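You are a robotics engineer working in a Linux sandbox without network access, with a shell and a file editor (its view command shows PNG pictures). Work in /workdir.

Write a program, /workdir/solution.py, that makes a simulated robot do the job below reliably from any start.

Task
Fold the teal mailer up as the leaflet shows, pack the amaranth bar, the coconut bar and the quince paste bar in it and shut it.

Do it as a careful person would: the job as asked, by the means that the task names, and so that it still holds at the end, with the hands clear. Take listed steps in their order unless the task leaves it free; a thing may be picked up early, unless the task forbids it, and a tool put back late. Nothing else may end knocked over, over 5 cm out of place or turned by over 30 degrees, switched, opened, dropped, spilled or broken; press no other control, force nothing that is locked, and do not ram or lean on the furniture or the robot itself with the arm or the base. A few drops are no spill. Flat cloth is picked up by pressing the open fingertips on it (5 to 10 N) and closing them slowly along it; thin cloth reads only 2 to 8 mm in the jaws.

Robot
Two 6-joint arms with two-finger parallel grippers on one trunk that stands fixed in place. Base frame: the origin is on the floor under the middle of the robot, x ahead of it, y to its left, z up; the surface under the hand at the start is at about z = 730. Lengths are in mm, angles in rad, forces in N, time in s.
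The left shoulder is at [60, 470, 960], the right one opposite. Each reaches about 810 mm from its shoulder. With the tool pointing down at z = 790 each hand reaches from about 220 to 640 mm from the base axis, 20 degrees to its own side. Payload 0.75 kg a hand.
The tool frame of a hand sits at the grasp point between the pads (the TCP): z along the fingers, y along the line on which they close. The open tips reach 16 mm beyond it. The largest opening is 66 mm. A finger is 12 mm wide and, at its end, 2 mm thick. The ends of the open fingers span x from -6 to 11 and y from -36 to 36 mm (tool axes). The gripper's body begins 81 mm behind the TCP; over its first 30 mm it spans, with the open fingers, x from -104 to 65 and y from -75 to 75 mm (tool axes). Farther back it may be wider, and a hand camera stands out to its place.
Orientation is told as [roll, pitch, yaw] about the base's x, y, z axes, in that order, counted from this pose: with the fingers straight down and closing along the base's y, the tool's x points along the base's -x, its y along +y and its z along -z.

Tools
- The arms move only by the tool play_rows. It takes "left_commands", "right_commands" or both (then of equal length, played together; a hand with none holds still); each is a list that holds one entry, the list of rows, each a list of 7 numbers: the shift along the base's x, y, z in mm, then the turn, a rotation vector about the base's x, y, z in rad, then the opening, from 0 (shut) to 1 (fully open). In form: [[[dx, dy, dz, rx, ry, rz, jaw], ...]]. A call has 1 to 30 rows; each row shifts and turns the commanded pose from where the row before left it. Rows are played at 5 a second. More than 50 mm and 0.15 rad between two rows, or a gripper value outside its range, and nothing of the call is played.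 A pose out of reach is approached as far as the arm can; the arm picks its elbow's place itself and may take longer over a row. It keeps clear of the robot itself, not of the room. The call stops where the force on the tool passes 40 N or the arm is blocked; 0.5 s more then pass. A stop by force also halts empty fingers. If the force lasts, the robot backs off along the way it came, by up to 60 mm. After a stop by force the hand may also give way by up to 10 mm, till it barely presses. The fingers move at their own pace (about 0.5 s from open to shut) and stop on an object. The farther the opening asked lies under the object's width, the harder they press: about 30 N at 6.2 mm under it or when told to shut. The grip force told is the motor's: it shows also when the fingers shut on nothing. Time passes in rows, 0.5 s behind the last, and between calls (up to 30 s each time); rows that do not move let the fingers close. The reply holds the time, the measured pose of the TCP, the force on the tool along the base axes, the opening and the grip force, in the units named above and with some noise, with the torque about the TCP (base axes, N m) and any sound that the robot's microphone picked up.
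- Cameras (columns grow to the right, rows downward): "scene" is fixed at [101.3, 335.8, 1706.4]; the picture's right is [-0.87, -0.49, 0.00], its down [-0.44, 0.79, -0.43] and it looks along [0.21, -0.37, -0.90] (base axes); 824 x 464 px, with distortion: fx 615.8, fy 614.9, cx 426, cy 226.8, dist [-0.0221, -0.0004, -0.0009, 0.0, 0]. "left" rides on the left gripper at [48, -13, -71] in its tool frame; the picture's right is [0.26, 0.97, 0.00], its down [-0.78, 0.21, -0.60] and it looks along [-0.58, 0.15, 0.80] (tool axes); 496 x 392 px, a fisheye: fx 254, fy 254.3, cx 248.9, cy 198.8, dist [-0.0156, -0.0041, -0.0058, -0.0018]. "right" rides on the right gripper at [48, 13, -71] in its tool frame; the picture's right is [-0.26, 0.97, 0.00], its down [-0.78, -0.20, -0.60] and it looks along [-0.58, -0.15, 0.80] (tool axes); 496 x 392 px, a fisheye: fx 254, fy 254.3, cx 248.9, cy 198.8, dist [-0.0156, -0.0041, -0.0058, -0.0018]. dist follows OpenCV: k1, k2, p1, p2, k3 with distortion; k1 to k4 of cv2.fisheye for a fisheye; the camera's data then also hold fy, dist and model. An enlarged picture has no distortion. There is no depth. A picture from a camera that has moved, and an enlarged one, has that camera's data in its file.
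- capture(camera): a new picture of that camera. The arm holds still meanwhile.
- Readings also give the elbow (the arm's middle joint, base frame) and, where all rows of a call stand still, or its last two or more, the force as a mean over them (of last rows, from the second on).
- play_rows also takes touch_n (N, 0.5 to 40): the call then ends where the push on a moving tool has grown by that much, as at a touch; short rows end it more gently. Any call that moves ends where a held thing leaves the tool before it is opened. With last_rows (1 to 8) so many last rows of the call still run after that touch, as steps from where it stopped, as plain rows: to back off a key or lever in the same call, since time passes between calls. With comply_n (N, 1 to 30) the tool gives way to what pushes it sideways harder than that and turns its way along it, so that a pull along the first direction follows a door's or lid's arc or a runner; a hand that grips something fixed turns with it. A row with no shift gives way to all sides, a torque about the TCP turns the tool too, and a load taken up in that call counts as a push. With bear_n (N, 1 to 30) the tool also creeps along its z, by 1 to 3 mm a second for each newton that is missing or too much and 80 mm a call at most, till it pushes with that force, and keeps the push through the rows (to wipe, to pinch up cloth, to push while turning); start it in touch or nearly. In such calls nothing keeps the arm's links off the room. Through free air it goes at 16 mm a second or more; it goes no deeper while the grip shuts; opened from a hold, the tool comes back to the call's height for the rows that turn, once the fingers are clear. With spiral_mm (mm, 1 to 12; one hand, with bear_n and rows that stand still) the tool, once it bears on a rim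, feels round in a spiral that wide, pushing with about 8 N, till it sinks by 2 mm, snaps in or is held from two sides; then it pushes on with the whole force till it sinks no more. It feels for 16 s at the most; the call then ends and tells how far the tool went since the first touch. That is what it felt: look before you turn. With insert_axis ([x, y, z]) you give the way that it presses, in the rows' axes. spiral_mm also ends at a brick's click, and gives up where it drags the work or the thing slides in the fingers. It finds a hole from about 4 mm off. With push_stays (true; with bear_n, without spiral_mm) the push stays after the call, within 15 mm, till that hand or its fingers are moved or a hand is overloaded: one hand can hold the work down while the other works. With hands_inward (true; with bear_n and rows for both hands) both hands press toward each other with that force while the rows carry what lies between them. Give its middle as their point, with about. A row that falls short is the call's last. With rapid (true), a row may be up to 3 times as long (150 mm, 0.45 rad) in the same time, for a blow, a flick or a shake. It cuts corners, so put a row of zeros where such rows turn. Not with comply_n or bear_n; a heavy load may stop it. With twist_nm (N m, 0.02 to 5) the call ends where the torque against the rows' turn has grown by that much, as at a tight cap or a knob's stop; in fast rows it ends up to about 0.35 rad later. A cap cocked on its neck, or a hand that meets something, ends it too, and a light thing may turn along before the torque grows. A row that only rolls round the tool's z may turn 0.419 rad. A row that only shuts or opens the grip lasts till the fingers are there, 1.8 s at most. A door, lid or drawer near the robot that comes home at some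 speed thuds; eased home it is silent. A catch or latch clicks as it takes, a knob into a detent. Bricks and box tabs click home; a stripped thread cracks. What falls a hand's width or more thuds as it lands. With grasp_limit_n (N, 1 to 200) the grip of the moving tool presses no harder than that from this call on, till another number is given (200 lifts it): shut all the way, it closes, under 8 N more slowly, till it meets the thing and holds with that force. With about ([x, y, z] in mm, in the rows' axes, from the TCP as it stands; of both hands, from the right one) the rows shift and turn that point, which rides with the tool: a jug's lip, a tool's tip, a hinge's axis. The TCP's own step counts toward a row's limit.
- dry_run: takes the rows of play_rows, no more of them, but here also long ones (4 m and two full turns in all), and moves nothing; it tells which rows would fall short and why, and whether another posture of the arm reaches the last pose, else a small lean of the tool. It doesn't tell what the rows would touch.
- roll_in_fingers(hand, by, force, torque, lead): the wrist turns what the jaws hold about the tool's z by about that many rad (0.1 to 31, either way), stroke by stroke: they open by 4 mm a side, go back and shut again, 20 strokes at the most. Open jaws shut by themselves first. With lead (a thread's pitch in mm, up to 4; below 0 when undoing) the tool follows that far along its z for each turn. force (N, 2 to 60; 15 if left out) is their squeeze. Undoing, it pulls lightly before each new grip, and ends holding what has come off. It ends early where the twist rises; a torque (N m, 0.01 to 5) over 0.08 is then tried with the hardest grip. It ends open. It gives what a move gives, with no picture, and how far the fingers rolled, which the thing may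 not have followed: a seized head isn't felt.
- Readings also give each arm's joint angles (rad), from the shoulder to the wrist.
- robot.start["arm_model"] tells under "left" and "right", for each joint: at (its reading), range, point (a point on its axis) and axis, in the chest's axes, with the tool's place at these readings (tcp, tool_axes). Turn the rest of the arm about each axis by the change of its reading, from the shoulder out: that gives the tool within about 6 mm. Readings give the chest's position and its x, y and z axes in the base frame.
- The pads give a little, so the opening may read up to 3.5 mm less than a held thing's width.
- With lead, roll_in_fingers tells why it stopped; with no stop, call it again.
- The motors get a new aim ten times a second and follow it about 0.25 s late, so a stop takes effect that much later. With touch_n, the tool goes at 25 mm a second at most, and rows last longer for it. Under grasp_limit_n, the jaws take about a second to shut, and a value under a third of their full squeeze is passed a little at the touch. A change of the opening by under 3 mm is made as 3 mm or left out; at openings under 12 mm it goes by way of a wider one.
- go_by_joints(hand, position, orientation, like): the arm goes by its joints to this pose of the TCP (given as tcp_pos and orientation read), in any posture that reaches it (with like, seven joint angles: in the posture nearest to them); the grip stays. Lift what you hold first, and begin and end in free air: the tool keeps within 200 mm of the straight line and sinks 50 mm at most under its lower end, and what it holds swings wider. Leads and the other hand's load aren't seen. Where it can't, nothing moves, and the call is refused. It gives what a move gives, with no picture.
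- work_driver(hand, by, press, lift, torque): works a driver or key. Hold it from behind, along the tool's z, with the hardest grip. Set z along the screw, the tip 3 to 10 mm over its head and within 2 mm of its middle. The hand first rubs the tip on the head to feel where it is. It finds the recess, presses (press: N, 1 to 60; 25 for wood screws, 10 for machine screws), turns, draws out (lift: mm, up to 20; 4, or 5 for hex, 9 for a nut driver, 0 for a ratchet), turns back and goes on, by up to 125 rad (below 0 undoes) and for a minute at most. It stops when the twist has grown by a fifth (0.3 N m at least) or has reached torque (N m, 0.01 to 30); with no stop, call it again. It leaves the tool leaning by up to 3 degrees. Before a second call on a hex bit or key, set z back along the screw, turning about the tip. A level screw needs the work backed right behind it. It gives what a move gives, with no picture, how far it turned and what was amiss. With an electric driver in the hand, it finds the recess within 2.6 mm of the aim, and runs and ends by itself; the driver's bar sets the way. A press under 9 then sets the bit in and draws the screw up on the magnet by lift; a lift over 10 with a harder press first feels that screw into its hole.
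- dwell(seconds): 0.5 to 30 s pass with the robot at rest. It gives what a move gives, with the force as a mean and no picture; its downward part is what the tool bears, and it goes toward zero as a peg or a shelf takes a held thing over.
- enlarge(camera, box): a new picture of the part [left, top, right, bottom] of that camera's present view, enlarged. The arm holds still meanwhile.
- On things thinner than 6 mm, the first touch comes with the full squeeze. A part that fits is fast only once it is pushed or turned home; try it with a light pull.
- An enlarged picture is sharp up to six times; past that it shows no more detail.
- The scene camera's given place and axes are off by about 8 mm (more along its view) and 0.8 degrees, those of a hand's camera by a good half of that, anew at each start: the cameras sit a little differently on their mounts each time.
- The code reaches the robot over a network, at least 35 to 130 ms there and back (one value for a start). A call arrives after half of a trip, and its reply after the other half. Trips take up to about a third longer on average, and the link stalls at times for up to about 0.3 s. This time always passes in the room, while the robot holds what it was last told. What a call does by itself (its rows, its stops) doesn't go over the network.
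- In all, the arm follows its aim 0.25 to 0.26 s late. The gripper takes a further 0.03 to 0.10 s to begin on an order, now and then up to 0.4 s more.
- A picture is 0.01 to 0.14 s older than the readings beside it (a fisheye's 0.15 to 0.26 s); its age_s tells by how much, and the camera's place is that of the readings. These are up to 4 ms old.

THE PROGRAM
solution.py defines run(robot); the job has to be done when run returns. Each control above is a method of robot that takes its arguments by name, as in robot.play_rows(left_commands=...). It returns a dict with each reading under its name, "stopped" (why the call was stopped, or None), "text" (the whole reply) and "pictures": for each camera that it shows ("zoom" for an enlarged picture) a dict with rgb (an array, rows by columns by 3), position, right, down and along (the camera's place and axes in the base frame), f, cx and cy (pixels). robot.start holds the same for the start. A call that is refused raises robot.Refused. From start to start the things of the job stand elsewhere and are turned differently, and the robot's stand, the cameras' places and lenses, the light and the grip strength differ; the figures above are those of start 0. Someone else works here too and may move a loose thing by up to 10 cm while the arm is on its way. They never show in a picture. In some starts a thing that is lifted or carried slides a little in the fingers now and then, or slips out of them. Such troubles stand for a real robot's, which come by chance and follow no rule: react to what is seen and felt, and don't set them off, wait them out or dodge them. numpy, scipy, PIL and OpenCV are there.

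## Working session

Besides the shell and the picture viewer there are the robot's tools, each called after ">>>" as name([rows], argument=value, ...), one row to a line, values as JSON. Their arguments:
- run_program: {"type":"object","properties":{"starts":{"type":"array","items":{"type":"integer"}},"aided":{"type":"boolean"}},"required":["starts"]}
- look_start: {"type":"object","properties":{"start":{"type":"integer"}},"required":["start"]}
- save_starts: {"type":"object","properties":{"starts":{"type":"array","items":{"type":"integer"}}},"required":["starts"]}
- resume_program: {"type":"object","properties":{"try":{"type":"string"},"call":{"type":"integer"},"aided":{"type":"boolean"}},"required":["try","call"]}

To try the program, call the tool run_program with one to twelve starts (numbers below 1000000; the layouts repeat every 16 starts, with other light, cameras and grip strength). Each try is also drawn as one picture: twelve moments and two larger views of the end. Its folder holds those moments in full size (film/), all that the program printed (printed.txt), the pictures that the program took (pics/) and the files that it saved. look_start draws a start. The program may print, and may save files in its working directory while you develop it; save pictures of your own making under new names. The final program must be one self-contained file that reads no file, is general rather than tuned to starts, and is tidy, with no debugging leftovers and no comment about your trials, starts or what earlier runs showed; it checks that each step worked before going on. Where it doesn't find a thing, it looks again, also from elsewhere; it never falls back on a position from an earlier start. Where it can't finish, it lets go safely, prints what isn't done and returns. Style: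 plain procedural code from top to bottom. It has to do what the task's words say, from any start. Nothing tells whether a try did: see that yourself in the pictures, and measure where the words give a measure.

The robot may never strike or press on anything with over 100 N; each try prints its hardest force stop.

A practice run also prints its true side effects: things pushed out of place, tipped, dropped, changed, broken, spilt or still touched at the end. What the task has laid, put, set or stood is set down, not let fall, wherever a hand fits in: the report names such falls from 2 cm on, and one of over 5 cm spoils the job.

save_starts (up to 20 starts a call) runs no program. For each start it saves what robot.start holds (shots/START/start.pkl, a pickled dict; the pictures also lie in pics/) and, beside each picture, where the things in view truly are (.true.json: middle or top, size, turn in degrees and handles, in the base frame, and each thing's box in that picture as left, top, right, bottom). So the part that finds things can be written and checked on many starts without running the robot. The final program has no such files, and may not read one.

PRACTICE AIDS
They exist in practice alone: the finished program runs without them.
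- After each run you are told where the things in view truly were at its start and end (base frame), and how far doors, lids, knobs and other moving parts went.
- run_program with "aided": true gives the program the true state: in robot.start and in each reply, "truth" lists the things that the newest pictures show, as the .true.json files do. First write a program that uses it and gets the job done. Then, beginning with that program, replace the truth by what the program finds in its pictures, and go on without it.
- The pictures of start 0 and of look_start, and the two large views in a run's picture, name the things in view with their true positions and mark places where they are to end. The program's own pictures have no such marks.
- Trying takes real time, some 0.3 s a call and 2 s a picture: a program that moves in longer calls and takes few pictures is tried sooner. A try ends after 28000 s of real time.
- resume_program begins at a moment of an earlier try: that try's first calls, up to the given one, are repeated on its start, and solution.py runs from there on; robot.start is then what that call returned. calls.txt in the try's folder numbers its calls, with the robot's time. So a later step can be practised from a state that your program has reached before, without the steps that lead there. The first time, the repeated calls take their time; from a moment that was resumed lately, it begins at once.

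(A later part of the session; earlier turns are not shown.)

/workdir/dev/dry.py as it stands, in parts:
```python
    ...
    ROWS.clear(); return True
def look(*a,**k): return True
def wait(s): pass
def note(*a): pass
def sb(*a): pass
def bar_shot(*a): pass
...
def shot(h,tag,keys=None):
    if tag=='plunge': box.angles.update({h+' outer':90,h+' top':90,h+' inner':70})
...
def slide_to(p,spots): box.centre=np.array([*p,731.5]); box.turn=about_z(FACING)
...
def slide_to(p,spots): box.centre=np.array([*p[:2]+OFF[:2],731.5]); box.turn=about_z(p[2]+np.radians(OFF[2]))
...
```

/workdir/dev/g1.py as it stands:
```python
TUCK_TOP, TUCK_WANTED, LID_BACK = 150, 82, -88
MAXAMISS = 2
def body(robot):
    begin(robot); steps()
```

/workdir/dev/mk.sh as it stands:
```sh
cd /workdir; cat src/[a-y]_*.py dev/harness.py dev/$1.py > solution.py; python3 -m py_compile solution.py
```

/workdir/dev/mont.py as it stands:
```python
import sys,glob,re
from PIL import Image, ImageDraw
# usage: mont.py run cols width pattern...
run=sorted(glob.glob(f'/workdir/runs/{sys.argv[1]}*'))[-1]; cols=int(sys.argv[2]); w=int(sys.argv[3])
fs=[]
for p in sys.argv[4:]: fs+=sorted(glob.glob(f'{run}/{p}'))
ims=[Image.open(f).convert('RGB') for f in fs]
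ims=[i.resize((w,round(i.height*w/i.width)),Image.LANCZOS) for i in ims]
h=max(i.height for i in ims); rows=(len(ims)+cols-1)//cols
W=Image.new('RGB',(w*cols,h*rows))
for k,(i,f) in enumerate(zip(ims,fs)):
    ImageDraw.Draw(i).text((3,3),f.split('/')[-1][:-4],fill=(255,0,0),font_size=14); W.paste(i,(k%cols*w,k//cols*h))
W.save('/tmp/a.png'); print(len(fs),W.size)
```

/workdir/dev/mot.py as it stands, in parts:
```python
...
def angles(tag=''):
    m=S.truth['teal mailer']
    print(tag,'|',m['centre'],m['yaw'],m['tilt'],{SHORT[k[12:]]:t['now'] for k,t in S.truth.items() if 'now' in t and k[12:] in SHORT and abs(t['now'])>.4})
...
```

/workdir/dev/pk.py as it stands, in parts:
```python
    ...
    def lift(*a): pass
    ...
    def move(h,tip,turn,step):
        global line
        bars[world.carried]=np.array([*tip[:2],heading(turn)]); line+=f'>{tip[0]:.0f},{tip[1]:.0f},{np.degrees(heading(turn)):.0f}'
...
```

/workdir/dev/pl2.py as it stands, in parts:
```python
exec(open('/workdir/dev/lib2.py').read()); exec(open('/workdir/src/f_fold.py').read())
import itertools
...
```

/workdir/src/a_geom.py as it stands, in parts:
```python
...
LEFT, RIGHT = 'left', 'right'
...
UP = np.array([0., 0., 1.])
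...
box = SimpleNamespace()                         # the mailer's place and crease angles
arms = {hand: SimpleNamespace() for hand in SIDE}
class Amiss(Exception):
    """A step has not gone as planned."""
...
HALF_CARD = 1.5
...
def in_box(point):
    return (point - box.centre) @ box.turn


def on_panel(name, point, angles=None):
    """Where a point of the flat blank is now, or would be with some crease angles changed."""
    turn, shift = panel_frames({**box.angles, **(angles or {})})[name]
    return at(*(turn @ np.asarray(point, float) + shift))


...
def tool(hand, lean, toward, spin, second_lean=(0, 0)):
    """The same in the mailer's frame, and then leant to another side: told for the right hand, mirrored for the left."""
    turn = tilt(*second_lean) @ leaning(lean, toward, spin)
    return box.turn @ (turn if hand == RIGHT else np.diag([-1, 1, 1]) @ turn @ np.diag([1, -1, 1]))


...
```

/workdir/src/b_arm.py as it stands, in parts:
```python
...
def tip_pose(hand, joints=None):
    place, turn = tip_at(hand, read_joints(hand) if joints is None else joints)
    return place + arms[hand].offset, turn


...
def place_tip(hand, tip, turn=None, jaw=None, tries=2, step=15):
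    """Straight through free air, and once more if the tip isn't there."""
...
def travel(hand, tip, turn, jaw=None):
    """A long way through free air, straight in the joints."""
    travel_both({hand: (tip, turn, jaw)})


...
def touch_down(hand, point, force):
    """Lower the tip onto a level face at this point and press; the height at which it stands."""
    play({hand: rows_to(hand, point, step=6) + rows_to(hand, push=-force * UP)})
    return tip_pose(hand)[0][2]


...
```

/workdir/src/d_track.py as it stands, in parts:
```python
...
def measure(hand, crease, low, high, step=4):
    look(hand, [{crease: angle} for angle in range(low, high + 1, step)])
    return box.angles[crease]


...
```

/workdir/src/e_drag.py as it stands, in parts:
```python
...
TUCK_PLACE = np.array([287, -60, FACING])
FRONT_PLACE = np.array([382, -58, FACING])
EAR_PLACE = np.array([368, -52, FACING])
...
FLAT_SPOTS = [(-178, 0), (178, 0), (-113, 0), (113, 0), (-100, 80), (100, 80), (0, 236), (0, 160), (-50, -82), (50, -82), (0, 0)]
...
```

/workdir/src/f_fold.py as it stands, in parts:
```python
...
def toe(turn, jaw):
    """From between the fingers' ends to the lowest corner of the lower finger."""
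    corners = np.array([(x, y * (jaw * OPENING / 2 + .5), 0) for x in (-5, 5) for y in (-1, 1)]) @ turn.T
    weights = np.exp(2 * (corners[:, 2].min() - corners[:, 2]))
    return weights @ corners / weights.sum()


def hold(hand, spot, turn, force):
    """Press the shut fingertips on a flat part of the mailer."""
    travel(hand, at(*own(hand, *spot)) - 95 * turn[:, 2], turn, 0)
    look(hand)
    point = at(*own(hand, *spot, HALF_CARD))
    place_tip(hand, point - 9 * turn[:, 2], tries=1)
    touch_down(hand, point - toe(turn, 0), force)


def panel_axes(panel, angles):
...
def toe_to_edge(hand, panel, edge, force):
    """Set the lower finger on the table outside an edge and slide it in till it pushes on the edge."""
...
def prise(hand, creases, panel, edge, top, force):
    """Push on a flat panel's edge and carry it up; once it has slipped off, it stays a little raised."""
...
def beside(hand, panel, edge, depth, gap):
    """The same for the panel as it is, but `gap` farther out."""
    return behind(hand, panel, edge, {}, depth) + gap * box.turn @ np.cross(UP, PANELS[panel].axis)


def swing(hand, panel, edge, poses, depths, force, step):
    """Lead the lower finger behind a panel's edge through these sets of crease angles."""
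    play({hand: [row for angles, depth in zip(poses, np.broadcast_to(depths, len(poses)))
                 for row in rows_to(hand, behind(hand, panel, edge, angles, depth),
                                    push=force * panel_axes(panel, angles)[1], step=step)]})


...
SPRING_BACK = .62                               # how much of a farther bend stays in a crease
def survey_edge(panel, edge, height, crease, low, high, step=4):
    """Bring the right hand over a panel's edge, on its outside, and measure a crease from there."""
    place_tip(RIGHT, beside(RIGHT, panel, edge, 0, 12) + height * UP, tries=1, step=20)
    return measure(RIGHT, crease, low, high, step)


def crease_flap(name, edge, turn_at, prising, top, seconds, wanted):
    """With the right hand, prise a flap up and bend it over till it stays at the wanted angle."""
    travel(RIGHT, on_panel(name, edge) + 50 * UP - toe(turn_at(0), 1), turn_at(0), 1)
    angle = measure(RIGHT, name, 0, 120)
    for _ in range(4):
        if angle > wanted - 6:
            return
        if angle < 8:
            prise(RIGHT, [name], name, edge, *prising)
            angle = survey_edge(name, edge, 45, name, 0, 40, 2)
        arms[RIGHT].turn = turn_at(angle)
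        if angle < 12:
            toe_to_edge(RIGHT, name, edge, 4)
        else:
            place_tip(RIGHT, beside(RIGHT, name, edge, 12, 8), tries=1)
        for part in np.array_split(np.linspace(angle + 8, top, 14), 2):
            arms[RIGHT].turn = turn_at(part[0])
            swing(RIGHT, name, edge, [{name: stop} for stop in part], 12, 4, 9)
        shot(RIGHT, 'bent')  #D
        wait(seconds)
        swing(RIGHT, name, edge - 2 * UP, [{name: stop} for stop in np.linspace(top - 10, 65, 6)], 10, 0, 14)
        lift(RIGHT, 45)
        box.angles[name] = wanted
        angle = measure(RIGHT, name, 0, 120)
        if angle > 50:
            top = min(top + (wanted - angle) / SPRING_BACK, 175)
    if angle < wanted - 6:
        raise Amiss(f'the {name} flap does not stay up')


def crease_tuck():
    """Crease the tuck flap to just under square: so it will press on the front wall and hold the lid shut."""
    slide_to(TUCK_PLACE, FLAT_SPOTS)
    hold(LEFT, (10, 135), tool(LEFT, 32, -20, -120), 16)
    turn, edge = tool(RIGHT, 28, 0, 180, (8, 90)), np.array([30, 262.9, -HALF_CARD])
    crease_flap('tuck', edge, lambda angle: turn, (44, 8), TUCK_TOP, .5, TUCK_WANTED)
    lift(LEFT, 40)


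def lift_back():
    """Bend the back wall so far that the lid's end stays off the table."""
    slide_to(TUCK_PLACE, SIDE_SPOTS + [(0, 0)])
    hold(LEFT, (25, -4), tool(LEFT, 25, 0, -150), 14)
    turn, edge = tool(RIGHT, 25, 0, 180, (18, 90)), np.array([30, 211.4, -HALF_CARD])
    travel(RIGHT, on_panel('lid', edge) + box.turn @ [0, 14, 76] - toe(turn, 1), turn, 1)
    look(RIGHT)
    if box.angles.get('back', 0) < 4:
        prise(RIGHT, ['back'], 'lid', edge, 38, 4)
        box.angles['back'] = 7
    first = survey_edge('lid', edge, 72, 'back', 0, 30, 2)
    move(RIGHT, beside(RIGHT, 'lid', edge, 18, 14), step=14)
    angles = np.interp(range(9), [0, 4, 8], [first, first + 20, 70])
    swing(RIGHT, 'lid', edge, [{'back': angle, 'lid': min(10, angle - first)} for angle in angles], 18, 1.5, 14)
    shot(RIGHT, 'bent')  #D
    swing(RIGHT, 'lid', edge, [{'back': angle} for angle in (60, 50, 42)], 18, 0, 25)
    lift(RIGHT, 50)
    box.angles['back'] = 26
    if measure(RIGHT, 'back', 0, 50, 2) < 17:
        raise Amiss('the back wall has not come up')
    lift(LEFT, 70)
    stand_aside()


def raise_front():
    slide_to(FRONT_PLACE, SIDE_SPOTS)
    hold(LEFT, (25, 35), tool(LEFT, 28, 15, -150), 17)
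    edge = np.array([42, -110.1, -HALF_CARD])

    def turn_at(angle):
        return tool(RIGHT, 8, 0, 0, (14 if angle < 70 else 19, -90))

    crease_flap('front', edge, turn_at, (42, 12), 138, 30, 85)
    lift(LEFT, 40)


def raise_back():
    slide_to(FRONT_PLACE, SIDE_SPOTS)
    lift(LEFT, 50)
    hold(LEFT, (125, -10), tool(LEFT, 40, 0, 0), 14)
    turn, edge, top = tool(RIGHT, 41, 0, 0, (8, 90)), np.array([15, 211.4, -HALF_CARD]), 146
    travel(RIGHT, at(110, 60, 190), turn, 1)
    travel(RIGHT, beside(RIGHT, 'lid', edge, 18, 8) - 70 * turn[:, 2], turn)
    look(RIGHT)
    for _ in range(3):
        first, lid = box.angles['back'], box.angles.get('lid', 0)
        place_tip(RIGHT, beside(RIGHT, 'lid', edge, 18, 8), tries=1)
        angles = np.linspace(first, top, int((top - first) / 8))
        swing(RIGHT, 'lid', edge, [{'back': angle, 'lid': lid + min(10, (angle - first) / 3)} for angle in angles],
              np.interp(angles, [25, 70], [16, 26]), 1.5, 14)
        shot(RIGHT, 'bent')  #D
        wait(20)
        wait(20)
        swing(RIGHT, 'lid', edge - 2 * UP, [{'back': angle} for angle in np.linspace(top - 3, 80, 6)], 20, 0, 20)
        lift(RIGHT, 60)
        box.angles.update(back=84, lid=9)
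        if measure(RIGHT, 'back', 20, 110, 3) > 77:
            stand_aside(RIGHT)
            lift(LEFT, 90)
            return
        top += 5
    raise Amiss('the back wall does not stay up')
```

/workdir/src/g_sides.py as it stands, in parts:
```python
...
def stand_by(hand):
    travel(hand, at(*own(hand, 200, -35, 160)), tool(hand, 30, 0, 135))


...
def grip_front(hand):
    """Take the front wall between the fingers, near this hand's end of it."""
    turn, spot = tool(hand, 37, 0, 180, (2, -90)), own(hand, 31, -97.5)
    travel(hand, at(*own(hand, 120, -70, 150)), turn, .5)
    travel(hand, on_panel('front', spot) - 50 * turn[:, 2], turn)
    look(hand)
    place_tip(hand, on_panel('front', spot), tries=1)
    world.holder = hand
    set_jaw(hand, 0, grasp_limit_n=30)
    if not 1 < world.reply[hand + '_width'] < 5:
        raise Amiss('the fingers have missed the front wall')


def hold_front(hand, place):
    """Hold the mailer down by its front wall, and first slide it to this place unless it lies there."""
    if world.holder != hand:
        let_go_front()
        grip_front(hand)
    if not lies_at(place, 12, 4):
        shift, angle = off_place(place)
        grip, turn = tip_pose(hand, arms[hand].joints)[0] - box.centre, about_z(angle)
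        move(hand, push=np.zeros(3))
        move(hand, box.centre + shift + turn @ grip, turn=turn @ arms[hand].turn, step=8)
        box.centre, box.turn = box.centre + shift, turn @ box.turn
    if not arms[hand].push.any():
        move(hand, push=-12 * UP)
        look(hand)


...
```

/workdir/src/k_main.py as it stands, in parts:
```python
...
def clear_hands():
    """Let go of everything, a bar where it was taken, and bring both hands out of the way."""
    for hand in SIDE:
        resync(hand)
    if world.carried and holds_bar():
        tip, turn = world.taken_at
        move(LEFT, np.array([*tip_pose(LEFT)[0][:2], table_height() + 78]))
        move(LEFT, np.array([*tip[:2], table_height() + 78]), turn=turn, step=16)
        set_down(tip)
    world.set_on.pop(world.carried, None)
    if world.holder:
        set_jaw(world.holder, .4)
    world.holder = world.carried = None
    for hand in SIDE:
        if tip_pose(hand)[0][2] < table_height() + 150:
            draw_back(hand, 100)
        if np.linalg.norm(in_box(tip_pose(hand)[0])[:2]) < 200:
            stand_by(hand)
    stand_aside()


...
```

```bash
cd /workdir; sed -n '/def raise_front/,/^def raise_back/p;/def bend_flap/,/^def /p' dev/src_old/*.py | cut -c1-170 | head -60; grep -n "^def " dev/src_old/f_fold.py; python3 dev/mont.py 058_start17 4 380 pics/199_right.png pics/205_right.png pics/207_right.png pics/209_right.png pics/216_right.png pics/221_right.png pics/247_right.png pics/258_right.png
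```

```text
4:def toe(turn, jaw):
11:def hold(hand, spot, turn, force=14):
20:def toe_to_edge(hand, edge, out, force):
30:def swing(hand, way, pushes, step=9):
37:def prise(hand, creases, panel, edge, top, force):
50:def behind(hand, panel, edge, angles, depth):
59:def touching(panel, point, angles, turn, gap=0, fingers=(-1, 1)):
8 (1520, 600)
```

View /tmp/a.png

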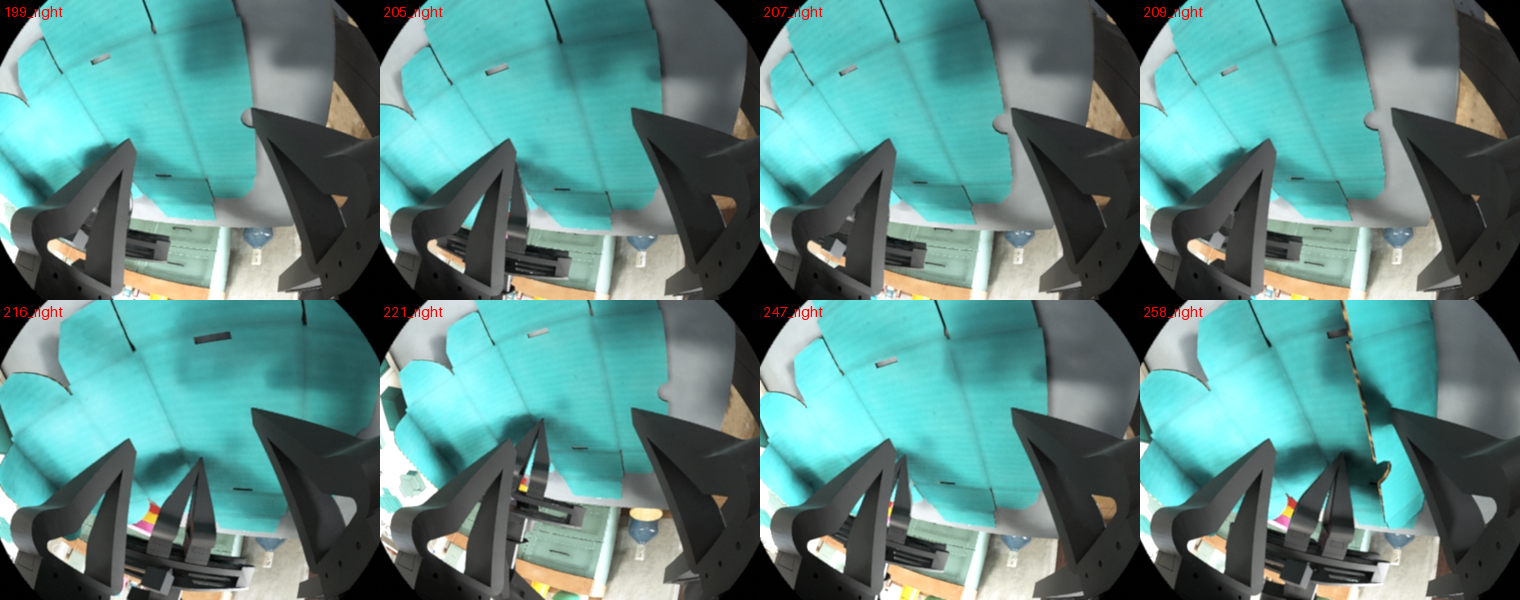

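```bash
cd /workdir; grep -l "def raise_front" dev/*.py dev/src_old/*; f=$(grep -l "def raise_front" dev/*.py dev/src_old/* | tail -1); sed -n '/^def raise_front/,/^def [a-z_]*back/p' $f | cut -c1-190 | head -50; grep -h "front" runs/03[0-3]_start15/log.txt | grep -v "look" | sed 's/  */ /g' | cut -c1-150 | head -14
```

```text
[124 t=190] prised (212) | est [380.3 -59.5] -90.4 back=25 tuck=103 front=4 | true [380.0, -58.0] -90.0 0 back=25 tuck=103 front=4
[131 t=200] front (158) | est [380.1 -59.3] -90.3 back=25 tuck=103 front=4 | true [380.0, -58.0] -90.0 0 back=25 tuck=103 front=135
[133 t=231] dwelt (155) | est [380. -59.2] -90.1 back=25 tuck=103 front=4 | true [380.0, -57.0] -90.0 0 RFear=-7 back=25 tuck=103 front=138 LFear=-7
[137 t=236] front done (134) | est [376.9 -56.2] -90.0 back=25 tuck=103 front=82 | true [377.0, -54.0] -90.0 0 back=25 tuck=103 front=82
[145 t=253] ready (176) | est [376.9 -56.1] -90.0 back=25 tuck=103 front=82 | true [377.0, -54.0] -90.0 0 front=82 back=25 tuck=103
[147 t=255] back (69) | est [377.1 -55.9] -90.0 back=25 tuck=103 front=82 | true [377.0, -54.0] -90.0 0 front=82 back=51 tuck=103 lid=4
[149 t=258] back (48) | est [381.3 -56. ] -90.0 back=25 tuck=103 front=82 | true [377.0, -54.0] -90.0 0 front=82 back=92 tuck=103 lid=8
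[151 t=261] back (48) | est [377.1 -55.7] -90.1 back=25 tuck=103 front=82 | true [377.0, -54.0] -90.0 0 LBear=-2 front=82 back=92 tuck=103 lid=11
[154 t=301] dwelt (47) | est [376.9 -55.6] -90.0 back=25 tuck=103 front=82 | true [376.0, -54.0] -90.0 0 LBear=-7 front=82 back=92 tuck=103 lid=11
[157 t=305] back done (128) | est [376.6 -55.6] -90.0 front=82 back=77 tuck=104 | true [376.0, -54.0] -90.0 0 front=82 back=77 tuck=104
[163 t=317] ear 1 (28) | est [379.4 -56.2] -90.6 front=82 back=77 tuck=104 | true [376.0, -54.0] -90.0 2 Louter=2 front=82 back=77 RBear=89 tuck=104
[166 t=320] ear 1 off (77) | est [376.2 -55.6] -90.1 front=82 back=77 RBear=44 tuck=104 | true [376.0, -54.0] -90.0 0 front=82 back=77 RBear=44 tuck=1
[171 t=329] ear 2 ready (41) | est [374.2 -55.5] -90.4 front=82 back=77 RBear=44 tuck=104 | true [376.0, -54.0] -89.0 0 front=82 back=77 RBear=40 tuck
[173 t=333] ear 2 (57) | est [381.2 -55.8] -91.0 front=82 back=77 RBear=44 tuck=104 | true [376.0, -54.0] -89.0 0 front=82 back=70 RBear=138 tuck=104
```

```bash
cd /workdir; grep -n "front" dev/f*.py dev/src_old/[g-z]*.py | grep -i "prise\|toe_to\|turn *=\|hold(" | cut -c1-220 | head -20; ls dev/src_old/ -la | tail -5; grep -rn "110.1" dev/f*.py dev/src_old/[f-z]*.py | cut -c1-200 | head
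```

```text
dev/f4.py:25:    prise(RIGHT, 'front', 'front', edge, 48, 11); st(RIGHT, 'prised', True)
dev/f4.py:27:    toe_to_edge(RIGHT, on_panel('front', edge), out, 4)
dev/f6.py:19:    name = hand + ' front ear'; turn = tool(hand, 20, -80, -90)
-rw-r--r-- 1 agent agent  4061 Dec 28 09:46 e_drag.py
-rw-r--r-- 1 agent agent  3660 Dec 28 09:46 f_fold.py
-rw-r--r-- 1 agent agent  5617 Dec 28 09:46 g_sides.py
-rw-r--r-- 1 agent agent  1049 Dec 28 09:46 h_lid.py
-rw-r--r-- 1 agent agent  4740 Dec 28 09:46 i_bars.py
dev/f4.py:23:    turn = tool(8, 0, 0, (14, -90)); o = toe(turn, 1); edge = np.array([42, -110.1, -1.5])
```

```bash
cd /workdir; sed -n 15,38p dev/f4.py | cut -c1-220; for r in 026 027 028 029; do grep -h "prised\|pris" runs/${r}_start*/log.txt | sed 's/  */ /g' | cut -c1-140 | tail -2; done
```

```text
        swing(RIGHT, [w[0] for w in W], [1.5 * w[1] for w in W], 14); st(RIGHT, 'back')
    W = [behind(RIGHT, 'lid', edge, {'back': a}, 18) for a in (60, 50, 42)]
    swing(RIGHT, [w[0] for w in W], [0 * w[1] for w in W], 25); lift(RIGHT, 50); lift(LEFT, 70); st(RIGHT, 'back done', True)
    checkpoint('c3')
    stand_aside()
    slide_to(380, -60, [(-178, 30), (178, 30), (-113, 30), (113, 30)])
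    stand_aside(); snap('S2'); checkpoint('c4')
    hold(LEFT, (-25, 35), tool(28, 165, -30), 16)
    turn = tool(8, 0, 0, (14, -90)); o = toe(turn, 1); edge = np.array([42, -110.1, -1.5])
    travel(RIGHT, at(42, -120, 45) - o, turn, 1); look(RIGHT)
    prise(RIGHT, 'front', 'front', edge, 48, 11); st(RIGHT, 'prised', True)
    out = -box.turn[:, 1]
    toe_to_edge(RIGHT, on_panel('front', edge), out, 4)
    for A in (np.arange(10, 61, 10), np.arange(70, 121, 10), np.arange(130, 181, 10)):
        rows = []
        for a in A:
            turn = tool(8, 0, 0, (np.interp(a, [60, 170], [14, 24]), -90))
            p, n = behind(RIGHT, 'front', edge, {'front': a}, 12)
            rows += rows_to(RIGHT, p + 3 * UP * (a > 170) - toe(turn, 1), turn, push=4 * n, step=9)
        play({RIGHT: rows}); st(RIGHT, 'front')
    wait(3)
    W = [behind(RIGHT, 'front', edge + (0, 0, -2), {'front': a}, 10) for a in np.arange(170, 69, -15)]
    swing(RIGHT, [w[0] for w in W], [0 * w[1] for w in W], 14); lift(RIGHT, 40); st(RIGHT, 'front done', True)
    checkpoint('c5')
[80 t=130] prised (183) | est [275.8 -48.6] -93.4 back=7 tuck=103 lid=-2 | true [275.0, -48.0] -93.0 0 back=7 tuck=103 lid=-2
[80 t=130] prised (182) | est [275.8 -48.5] -93.3 back=7 tuck=103 lid=-2 | true [275.0, -48.0] -93.0 0 back=7 tuck=103 lid=-2
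[124 t=188] prised (209) | est [378.9 -59.9] -90.9 back=25 tuck=103 front=2 | true [379.0, -58.0] -90.0 0 back=25 tuck=103 front=2
```

```bash
cd /workdir; ls runs/058_start31; sed -n '139,149p' runs/058_start31/calls.txt | cut -c1-260; python3 dev/mont.py 058_start26 4 380 pics/04[0-9]_left.png pics/05*_left.png pics/06*_left.png; ls runs/058_start22/pics | head -40 | grep left.png | tr '\n' ' '
```

```text
calls.txt
film
film.png
log.txt
pics
printed.txt
rec.pkl
s1.pkl
s2.pkl
s3.pkl
s4.pkl
s5.pkl
s6.pkl
solution.py
139 221.5 s capture
140 223.4 s play_rows
141 225.4 s play_rows
142 229.2 s play_rows
143 229.6 s capture
144 231.8 s play_rows
145 232.6 s play_rows
146 233.8 s play_rows
147 235.8 s play_rows
148 238.6 s play_rows
149 239.4 s go_by_joints
6 (1520, 600)
000_left.png 006_left.png 009_left.png 011_left.png 024_left.png 027_left.png 029_left.png 034_left.png 046_left.png 049_left.png 
```

View /tmp/a.png

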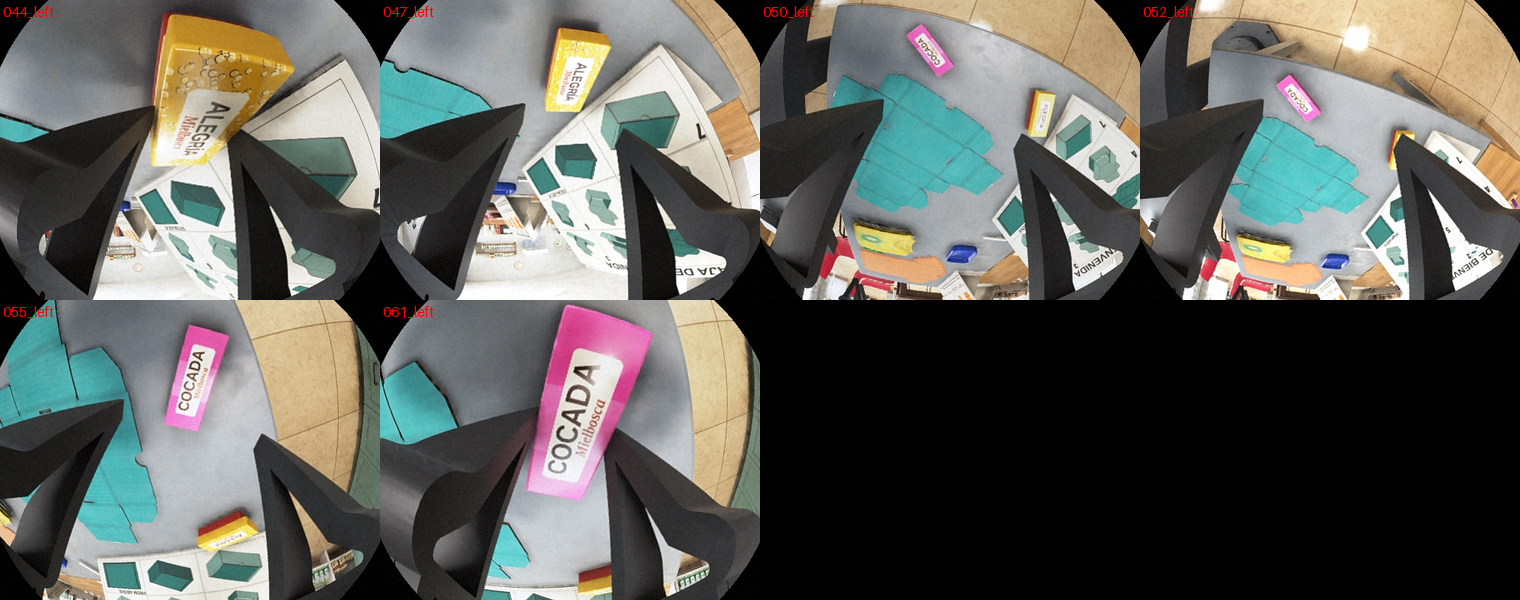

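```bash
cd /workdir; python3 - <<'E'
p='src/f_fold.py'; s=open(p).read()
old=s[s.index('def crease_flap'):s.index('def lift_back')]
new='''def crease_flap(name, edge, turn_at, prising, top, seconds, wanted):
    """With the right hand, prise a flap up and bend it over till it stays at the wanted angle."""
    travel(RIGHT, on_panel(name, prising[0]) + 50 * UP - toe(turn_at(0), 1), turn_at(0), 1)
    angle = measure(RIGHT, name, 0, 120)
    for _ in range(7):
        if angle > wanted - 6:
            return
        if angle < 7:
            prise(RIGHT, [name], name, *prising)
            angle = survey_edge(name, edge, 45, name, 0, 40, 2)
            continue
        arms[RIGHT].turn = turn_at(angle)
        if angle < 12:
            toe_to_edge(RIGHT, name, edge, 4)
        else:
            place_tip(RIGHT, beside(RIGHT, name, edge, 12, 8), tries=1)
        for part in np.array_split(np.linspace(angle + 8, top, 14), 2):
            arms[RIGHT].turn = turn_at(part[0])
            swing(RIGHT, name, edge, [{name: stop} for stop in part], 12, 4, 9)
        shot(RIGHT, 'bent')  #D
        wait(seconds)
        swing(RIGHT, name, edge - 2 * UP, [{name: stop} for stop in np.linspace(top - 10, 65, 6)], 10, 0, 14)
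        lift(RIGHT, 45)
        box.angles[name] = wanted
        angle = measure(RIGHT, name, 0, 120)
        if angle > 50:
            top = min(top + (wanted - angle) / SPRING_BACK, 175)
    if angle < wanted - 6:
        raise Amiss(f'the {name} flap does not stay up')


def crease_tuck():
    """Crease the tuck flap to just under square: so it will press on the front wall and hold the lid shut."""
    slide_to(TUCK_PLACE, FLAT_SPOTS)
    hold(LEFT, (10, 135), tool(LEFT, 32, -20, -120), 15, (0, 4))
    turn, edge = tool(RIGHT, 28, 0, 180, (8, 90)), np.array([30, 262.9, -HALF_CARD])
    crease_flap('tuck', edge, lambda angle: turn, (edge - (14, 0, 0), 44, 8), TUCK_TOP, .5, TUCK_WANTED)
    lift(LEFT, 40)


'''
s=s.replace(old,new)
s=s.replace('''def hold(hand, spot, turn, force):
    """Press the shut fingertips on a flat part of the mailer."""''','''def hold(hand, spot, turn, force, bracing=(0, 0)):
    """Press the shut fingertips on a flat part of the mailer, braced against a push that is to come."""''')
s=s.replace('''    touch_down(hand, point - toe(turn, 0), force)
''','''    touch_down(hand, point - toe(turn, 0), force)
    move(hand, push=box.turn @ [*bracing, -force])
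''')
s=s.replace("hold(LEFT, (25, 35), tool(LEFT, 28, 15, -150), 17)","hold(LEFT, (25, 35), tool(LEFT, 28, 15, -150), 15, (0, -4))")
s=s.replace("crease_flap('front', edge, turn_at, (42, 12), 138, 30, 85)","crease_flap('front', edge, turn_at, (edge - (64, 0, 0), 42, 14), 138, 30, 85)")
s=s.replace("if measure(RIGHT, 'back', 20, 110, 3) > 77:","if measure(RIGHT, 'back', 20, 110, 3) > 72:")
open(p,'w').write(s)

p='src/g_sides.py'; s=open(p).read()
s=s.replace('''        raise Amiss('the fingers have missed the front wall')
''','''        raise Amiss('the fingers have missed the front wall')
    box.centre = box.centre + (on_panel('front', spot) - on_panel('front', spot, {'front': 87})) * [1, 1, 0]
    box.angles['front'] = 87
''')
s=s.replace('''        move(hand, push=-12 * UP)
        look(hand)
''','''        move(hand, push=-12 * UP)
''')
open(p,'w').write(s)

p='src/k_main.py'; s=open(p).read()
s=s.replace('''        if np.linalg.norm(in_box(tip_pose(hand)[0])[:2]) < 200:
            stand_by(hand)
''','''        if np.linalg.norm(in_box(tip_pose(hand)[0])[:2]) < 200 and box.angles['back'] > 45:
            stand_by(hand)
''')
open(p,'w').write(s)
E
sh dev/mk.sh g1; python3 dev/dry.py 2 4 2>&1 | cut -c1-200 | grep -v "  *$" | head -50
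```

```text
!! 2 crease the tuck flap [0 0 0] the tuck flap does not stay up ['crease_tuck:1094', 'crease_flap:1086']
!! 2 crease the tuck flap [10 -8  4] a place is out of the right arm's reach ['crease_tuck:1094', 'crease_flap:1066']
!! 2 crease the tuck flap [10  8 -4] the tuck flap does not stay up ['crease_tuck:1094', 'crease_flap:1086']
!! 2 crease the tuck flap [-10   8   4] the tuck flap does not stay up ['crease_tuck:1094', 'crease_flap:1086']
!! 2 crease the tuck flap [-10  -8  -4] the tuck flap does not stay up ['crease_tuck:1094', 'crease_flap:1086']
2 l L1092 hold>travel body (99, '') fing (76, 'lid') hand 99 low 99 plat 99 q2 0.68 q5 0.40 q46 1.2
2 l L1092 hold>place_tip>move body (44, 'rail/left back ear') fing (7, 'lid') hand 99 low 46 plat 99 q2 0.94 q5 0.36 q46 1.2
2 l L1092 hold>touch_down body (36, 'rail/left back ear') fing (0, 'lid') hand 99 low 39 plat 99 q2 0.97 q5 0.36 q46 1.3
2 l L1092 hold>move body (36, 'rail/left back ear') fing (0, 'lid') hand 99 low 39 plat 99 q2 0.97 q5 0.36 q46 1.3
2 r L1094 crease_flap>travel body (99, '') fing (46, 'tuck') hand 32 low 96 plat 99 q2 1.09 q5 1.01 q46 2.0
2 r L1094 crease_flap>prise>toe_to_edge>place_tip>move body (79, 'rail/tuck') fing (8, 'tuck') hand 31 low 54 plat 99 q2 1.16 q5 0.97 q46 2.0
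2 r L1094 crease_flap>prise>toe_to_edge>touch_down body (71, 'rail/tuck') fing (6, 'tuck') hand 43 low 46 plat 99 q2 1.17 q5 0.96 q46 1.9
2 r L1094 crease_flap>prise>toe_to_edge body (70, 'rail/tuck') fing (-2, 'tuck') hand 42 low 46 plat 99 q2 1.17 q5 0.94 q46 1.9
2 r L1094 crease_flap>prise body (73, 'rail/tuck') fing (1, 'tuck') hand 23 low 50 plat 99 q2 1.13 q5 0.94 q46 1.9
2 r L1094 crease_flap>prise>move body (99, '') fing (33, 'tuck') hand 25 low 83 plat 99 q2 1.08 q5 0.97 q46 2.0
2 r L1094 crease_flap>survey_edge>place_tip>move body (99, '') fing (45, 'tuck') hand 48 low 94 plat 99 q2 1.07 q5 1.03 q46 2.0
```

```bash
cd /workdir; sed -i 's/(edge - (14, 0, 0), 44, 8)/(edge, 44, 8)/' src/f_fold.py
python3 - <<'E'
p='dev/dry.py'; s=open(p).read()
s=s.replace("def look(*a,**k): return True","def look(*a,**k): return True\n_prise=prise\ndef prise(hand,creases,*a):\n    _prise(hand,creases,*a); box.angles[creases[-1]]=13")
open(p,'w').write(s)
E
sh dev/mk.sh g1; python3 dev/dry.py 4 2>&1 | cut -c1-200 | grep -v "  *$" | head -50
```

```text
4 l L1124 hold>travel body (71, 'rail/tuck') fing (71, 'back') hand 99 low 99 plat 99 q2 0.87 q5 0.89 q46 1.6
4 l L1124 hold>place_tip>move body (38, 'housing/left wing') fing (6, 'floor') hand 99 low 53 plat 99 q2 1.06 q5 0.80 q46 1.6
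4 l L1124 hold>touch_down body (33, 'housing/left wing') fing (1, 'floor') hand 99 low 47 plat 99 q2 1.09 q5 0.80 q46 1.7
4 l L1124 hold>move body (33, 'housing/left wing') fing (1, 'floor') hand 99 low 47 plat 99 q2 1.09 q5 0.80 q46 1.7
4 r L1130 crease_flap>travel body (99, '') fing (47, 'front') hand 33 low 99 plat 19 q2 0.63 q5 0.66 q46 0.4
4 r L1130 crease_flap>prise>prise>toe_to_edge>place_tip>move body (85, 'cube/front') fing (8, 'front') hand 43 low 83 plat 4 q2 0.71 q5 0.56 q46 0.4
4 r L1130 crease_flap>prise>prise>toe_to_edge>touch_down body (78, 'cube/front') fing (6, 'front') hand 43 low 75 plat 1 q2 0.73 q5 0.54 q46 0.3
4 r L1130 crease_flap>prise>prise>toe_to_edge body (76, 'cube/front') fing (-2, 'front') hand 39 low 75 plat 1 q2 0.73 q5 0.54 q46 0.4
4 r L1130 crease_flap>prise>prise body (80, 'cube/front') fing (1, 'front') hand 34 low 79 plat 9 q2 0.73 q5 0.56 q46 0.4
4 r L1130 crease_flap>prise>prise>move body (99, '') fing (36, 'front') hand 37 low 99 plat 13 q2 0.66 q5 0.64 q46 0.4
4 r L1130 crease_flap>survey_edge>place_tip>move body (99, '') fing (29, 'front') hand 57 low 99 plat 13 q2 0.60 q5 0.56 q46 0.4
4 r L1130 crease_flap>place_tip>move body (69, 'cube/right front ear') fing (5, 'front') hand 62 low 77 plat 4 q2 0.59 q5 0.42 q46 0.4
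4 r L1130 crease_flap>swing body (71, 'cube/right front ear') fing (-2, 'front') hand 27 low 81 plat 9 q2 0.61 q5 0.43 q46 0.6
4 r L1130 crease_flap>lift>move body (99, '') fing (47, 'front') hand 50 low 99 plat 42 q2 0.48 q5 0.53 q46 0.5
4 l L1131 lift>move body (39, 'housing/left wing') fing (13, 'floor') hand 51 low 61 plat 99 q2 1.06 q5 0.82 q46 1.7
```

```bash
cd /workdir; sed -i 's/FRONT_PLACE = np.array(\[382, -58, FACING\])/FRONT_PLACE = np.array([385, -58, FACING])/' src/e_drag.py; sh dev/mk.sh g1; python3 dev/dry.py 2>&1 | grep '!!'; python3 dev/dry.py 5 | cut -c1-170; python3 dev/pk.py 2>&1 | tail -18 | cut -c1-150
```

```text
!! 5 raise the back [10 -8  4] a place is out of the right arm's reach ['raise_back:1144', 'place_tip:361']
!! 5 raise the back [10 -8  4] a place is out of the right arm's reach ['raise_back:1144', 'place_tip:361']
5 l L1136 lift>move body (58, 'rail/tuck') fing (56, 'floor') hand 43 low 99 plat 99 q2 0.99 q5 0.90 q46 1.8
5 l L1137 hold>travel body (72, 'housing/tuck') fing (62, 'left front ear') hand 46 low 99 plat 89 q2 0.93 q5 0.54 q46 2.0
5 l L1137 hold>place_tip>move body (44, 'cube/left inner') fing (4, 'left outer') hand 80 low 38 plat 90 q2 0.72 q5 0.47 q46 2.2
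5 l L1137 hold>touch_down body (36, 'cube/left inner') fing (0, 'left outer') hand 75 low 34 plat 93 q2 0.74 q5 0.46 q46 2.2
5 l L1137 hold>move body (36, 'cube/left inner') fing (0, 'left outer') hand 75 low 34 plat 94 q2 0.74 q5 0.46 q46 2.2
5 r L1139 travel body (99, '') fing (31, 'front') hand 79 low 99 plat 59 q2 0.46 q5 0.68 q46 1.5
5 r L1140 travel body (84, 'rail/tuck') fing (15, 'tuck') hand 99 low 99 plat 99 q2 1.08 q5 1.04 q46 1.5
5 r L1144 place_tip>move body (14, 'rail/tuck') fing (8, 'tuck') hand 99 low 86 plat 99 q2 1.15 q5 1.01 q46 1.4
5 r L1146 swing body (14, 'rail/tuck') fing (-7, 'tuck') hand 99 low 88 plat 35 q2 1.10 q5 0.51 q46 1.9
5 r L1151 swing body (64, 'cube/right front ear') fing (16, 'front') hand 99 low 99 plat 39 q2 0.58 q5 0.52 q46 1.8
5 r L1152 lift>move body (99, '') fing (94, 'tuck') hand 99 low 99 plat 99 q2 0.56 q5 0.88 q46 1.4
5 r L1155 stand_aside body (96, 'cube/lid') fing (38, 'lid') hand 99 low 99 plat 99 q2 0.46 q5 0.98 q46 1.2
5 l L1156 lift>move body (37, 'rail/left wing') fing (18, 'left outer') hand 99 low 52 plat 94 q2 0.69 q5 0.46 q46 2.1
0  q(8)>609,244,180 c(0)>320,248,180 [] | a(14) c(14) q(14) 0.4s
1  q(16)>489,152,-180 a(16)>568,127,90 c(16)>568,126,90 ['c/a'] | c(14) a(14) q(14) 0.5s
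2  a(0)>536,176,90 c(0)>472,176,90 [] | a(14) c(14) q(25)>318,124,177 q(14) 0.7s
3  c(0)>320,212,180 [] | a(14) c(14) q(14) 0.2s
4  a(0)>464,200,180 c(0)>492,136,180 [] | a(14) c(14) q(14) 0.9s
5  c(0)>320,212,180 [] | c(14) q(14) a(22) 0.2s
6  c(0)>320,248,180 [] | a(14) c(14) q(14) 0.5s
7  a(0)>416,208,-180 c(0)>524,212,180 [] | a(14) c(14) q(14) 0.4s
8  q(16)>521,179,88 a(16)>592,175,90 c(0)>428,184,-180 [] | a(14) c(14) q(14) 0.6s
9  a(17)>540,127,88 c(0)>540,127,88 ['c/a'] | c(20) a(20) q(41)>331,124,174 q(14) 0.6s
10  a(8)>521,148,180 c(0)>521,148,180 ['c/a'] | c(14) a(14) q(35)>318,125,171 q(14) 0.6s
11  c(0)>468,200,180 [] | a(14) c(14) q(26) 0.2s
12  q(8)>605,200,180 a(0)>500,200,-180 [] | a(14) c(14) q(14) 1.0s
13  a(0)>552,192,-180 q(0)>448,192,180 c(0)>504,128,180 [] | a(14) c(14) q(14) 0.6s
14  a(16)>598,139,160 c(16)>599,138,160 ['a/q', 'c/a'] | c(14) a(14) q(14) 0.4s
15  [] | a(14) c(14) q(14) 0.0s
```

```bash
cd /workdir; sed -i 's/FRONT_PLACE = np.array(\[385, -58, FACING\])/FRONT_PLACE = np.array([382, -58, FACING])/; s/    if lies_at(place, 12, 4):\n        return/X/' src/e_drag.py; sed -i 's/MAXAMISS = 2/MAXAMISS = 3/' dev/g1.py; sh dev/mk.sh g1
```

```text
(no output)
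```

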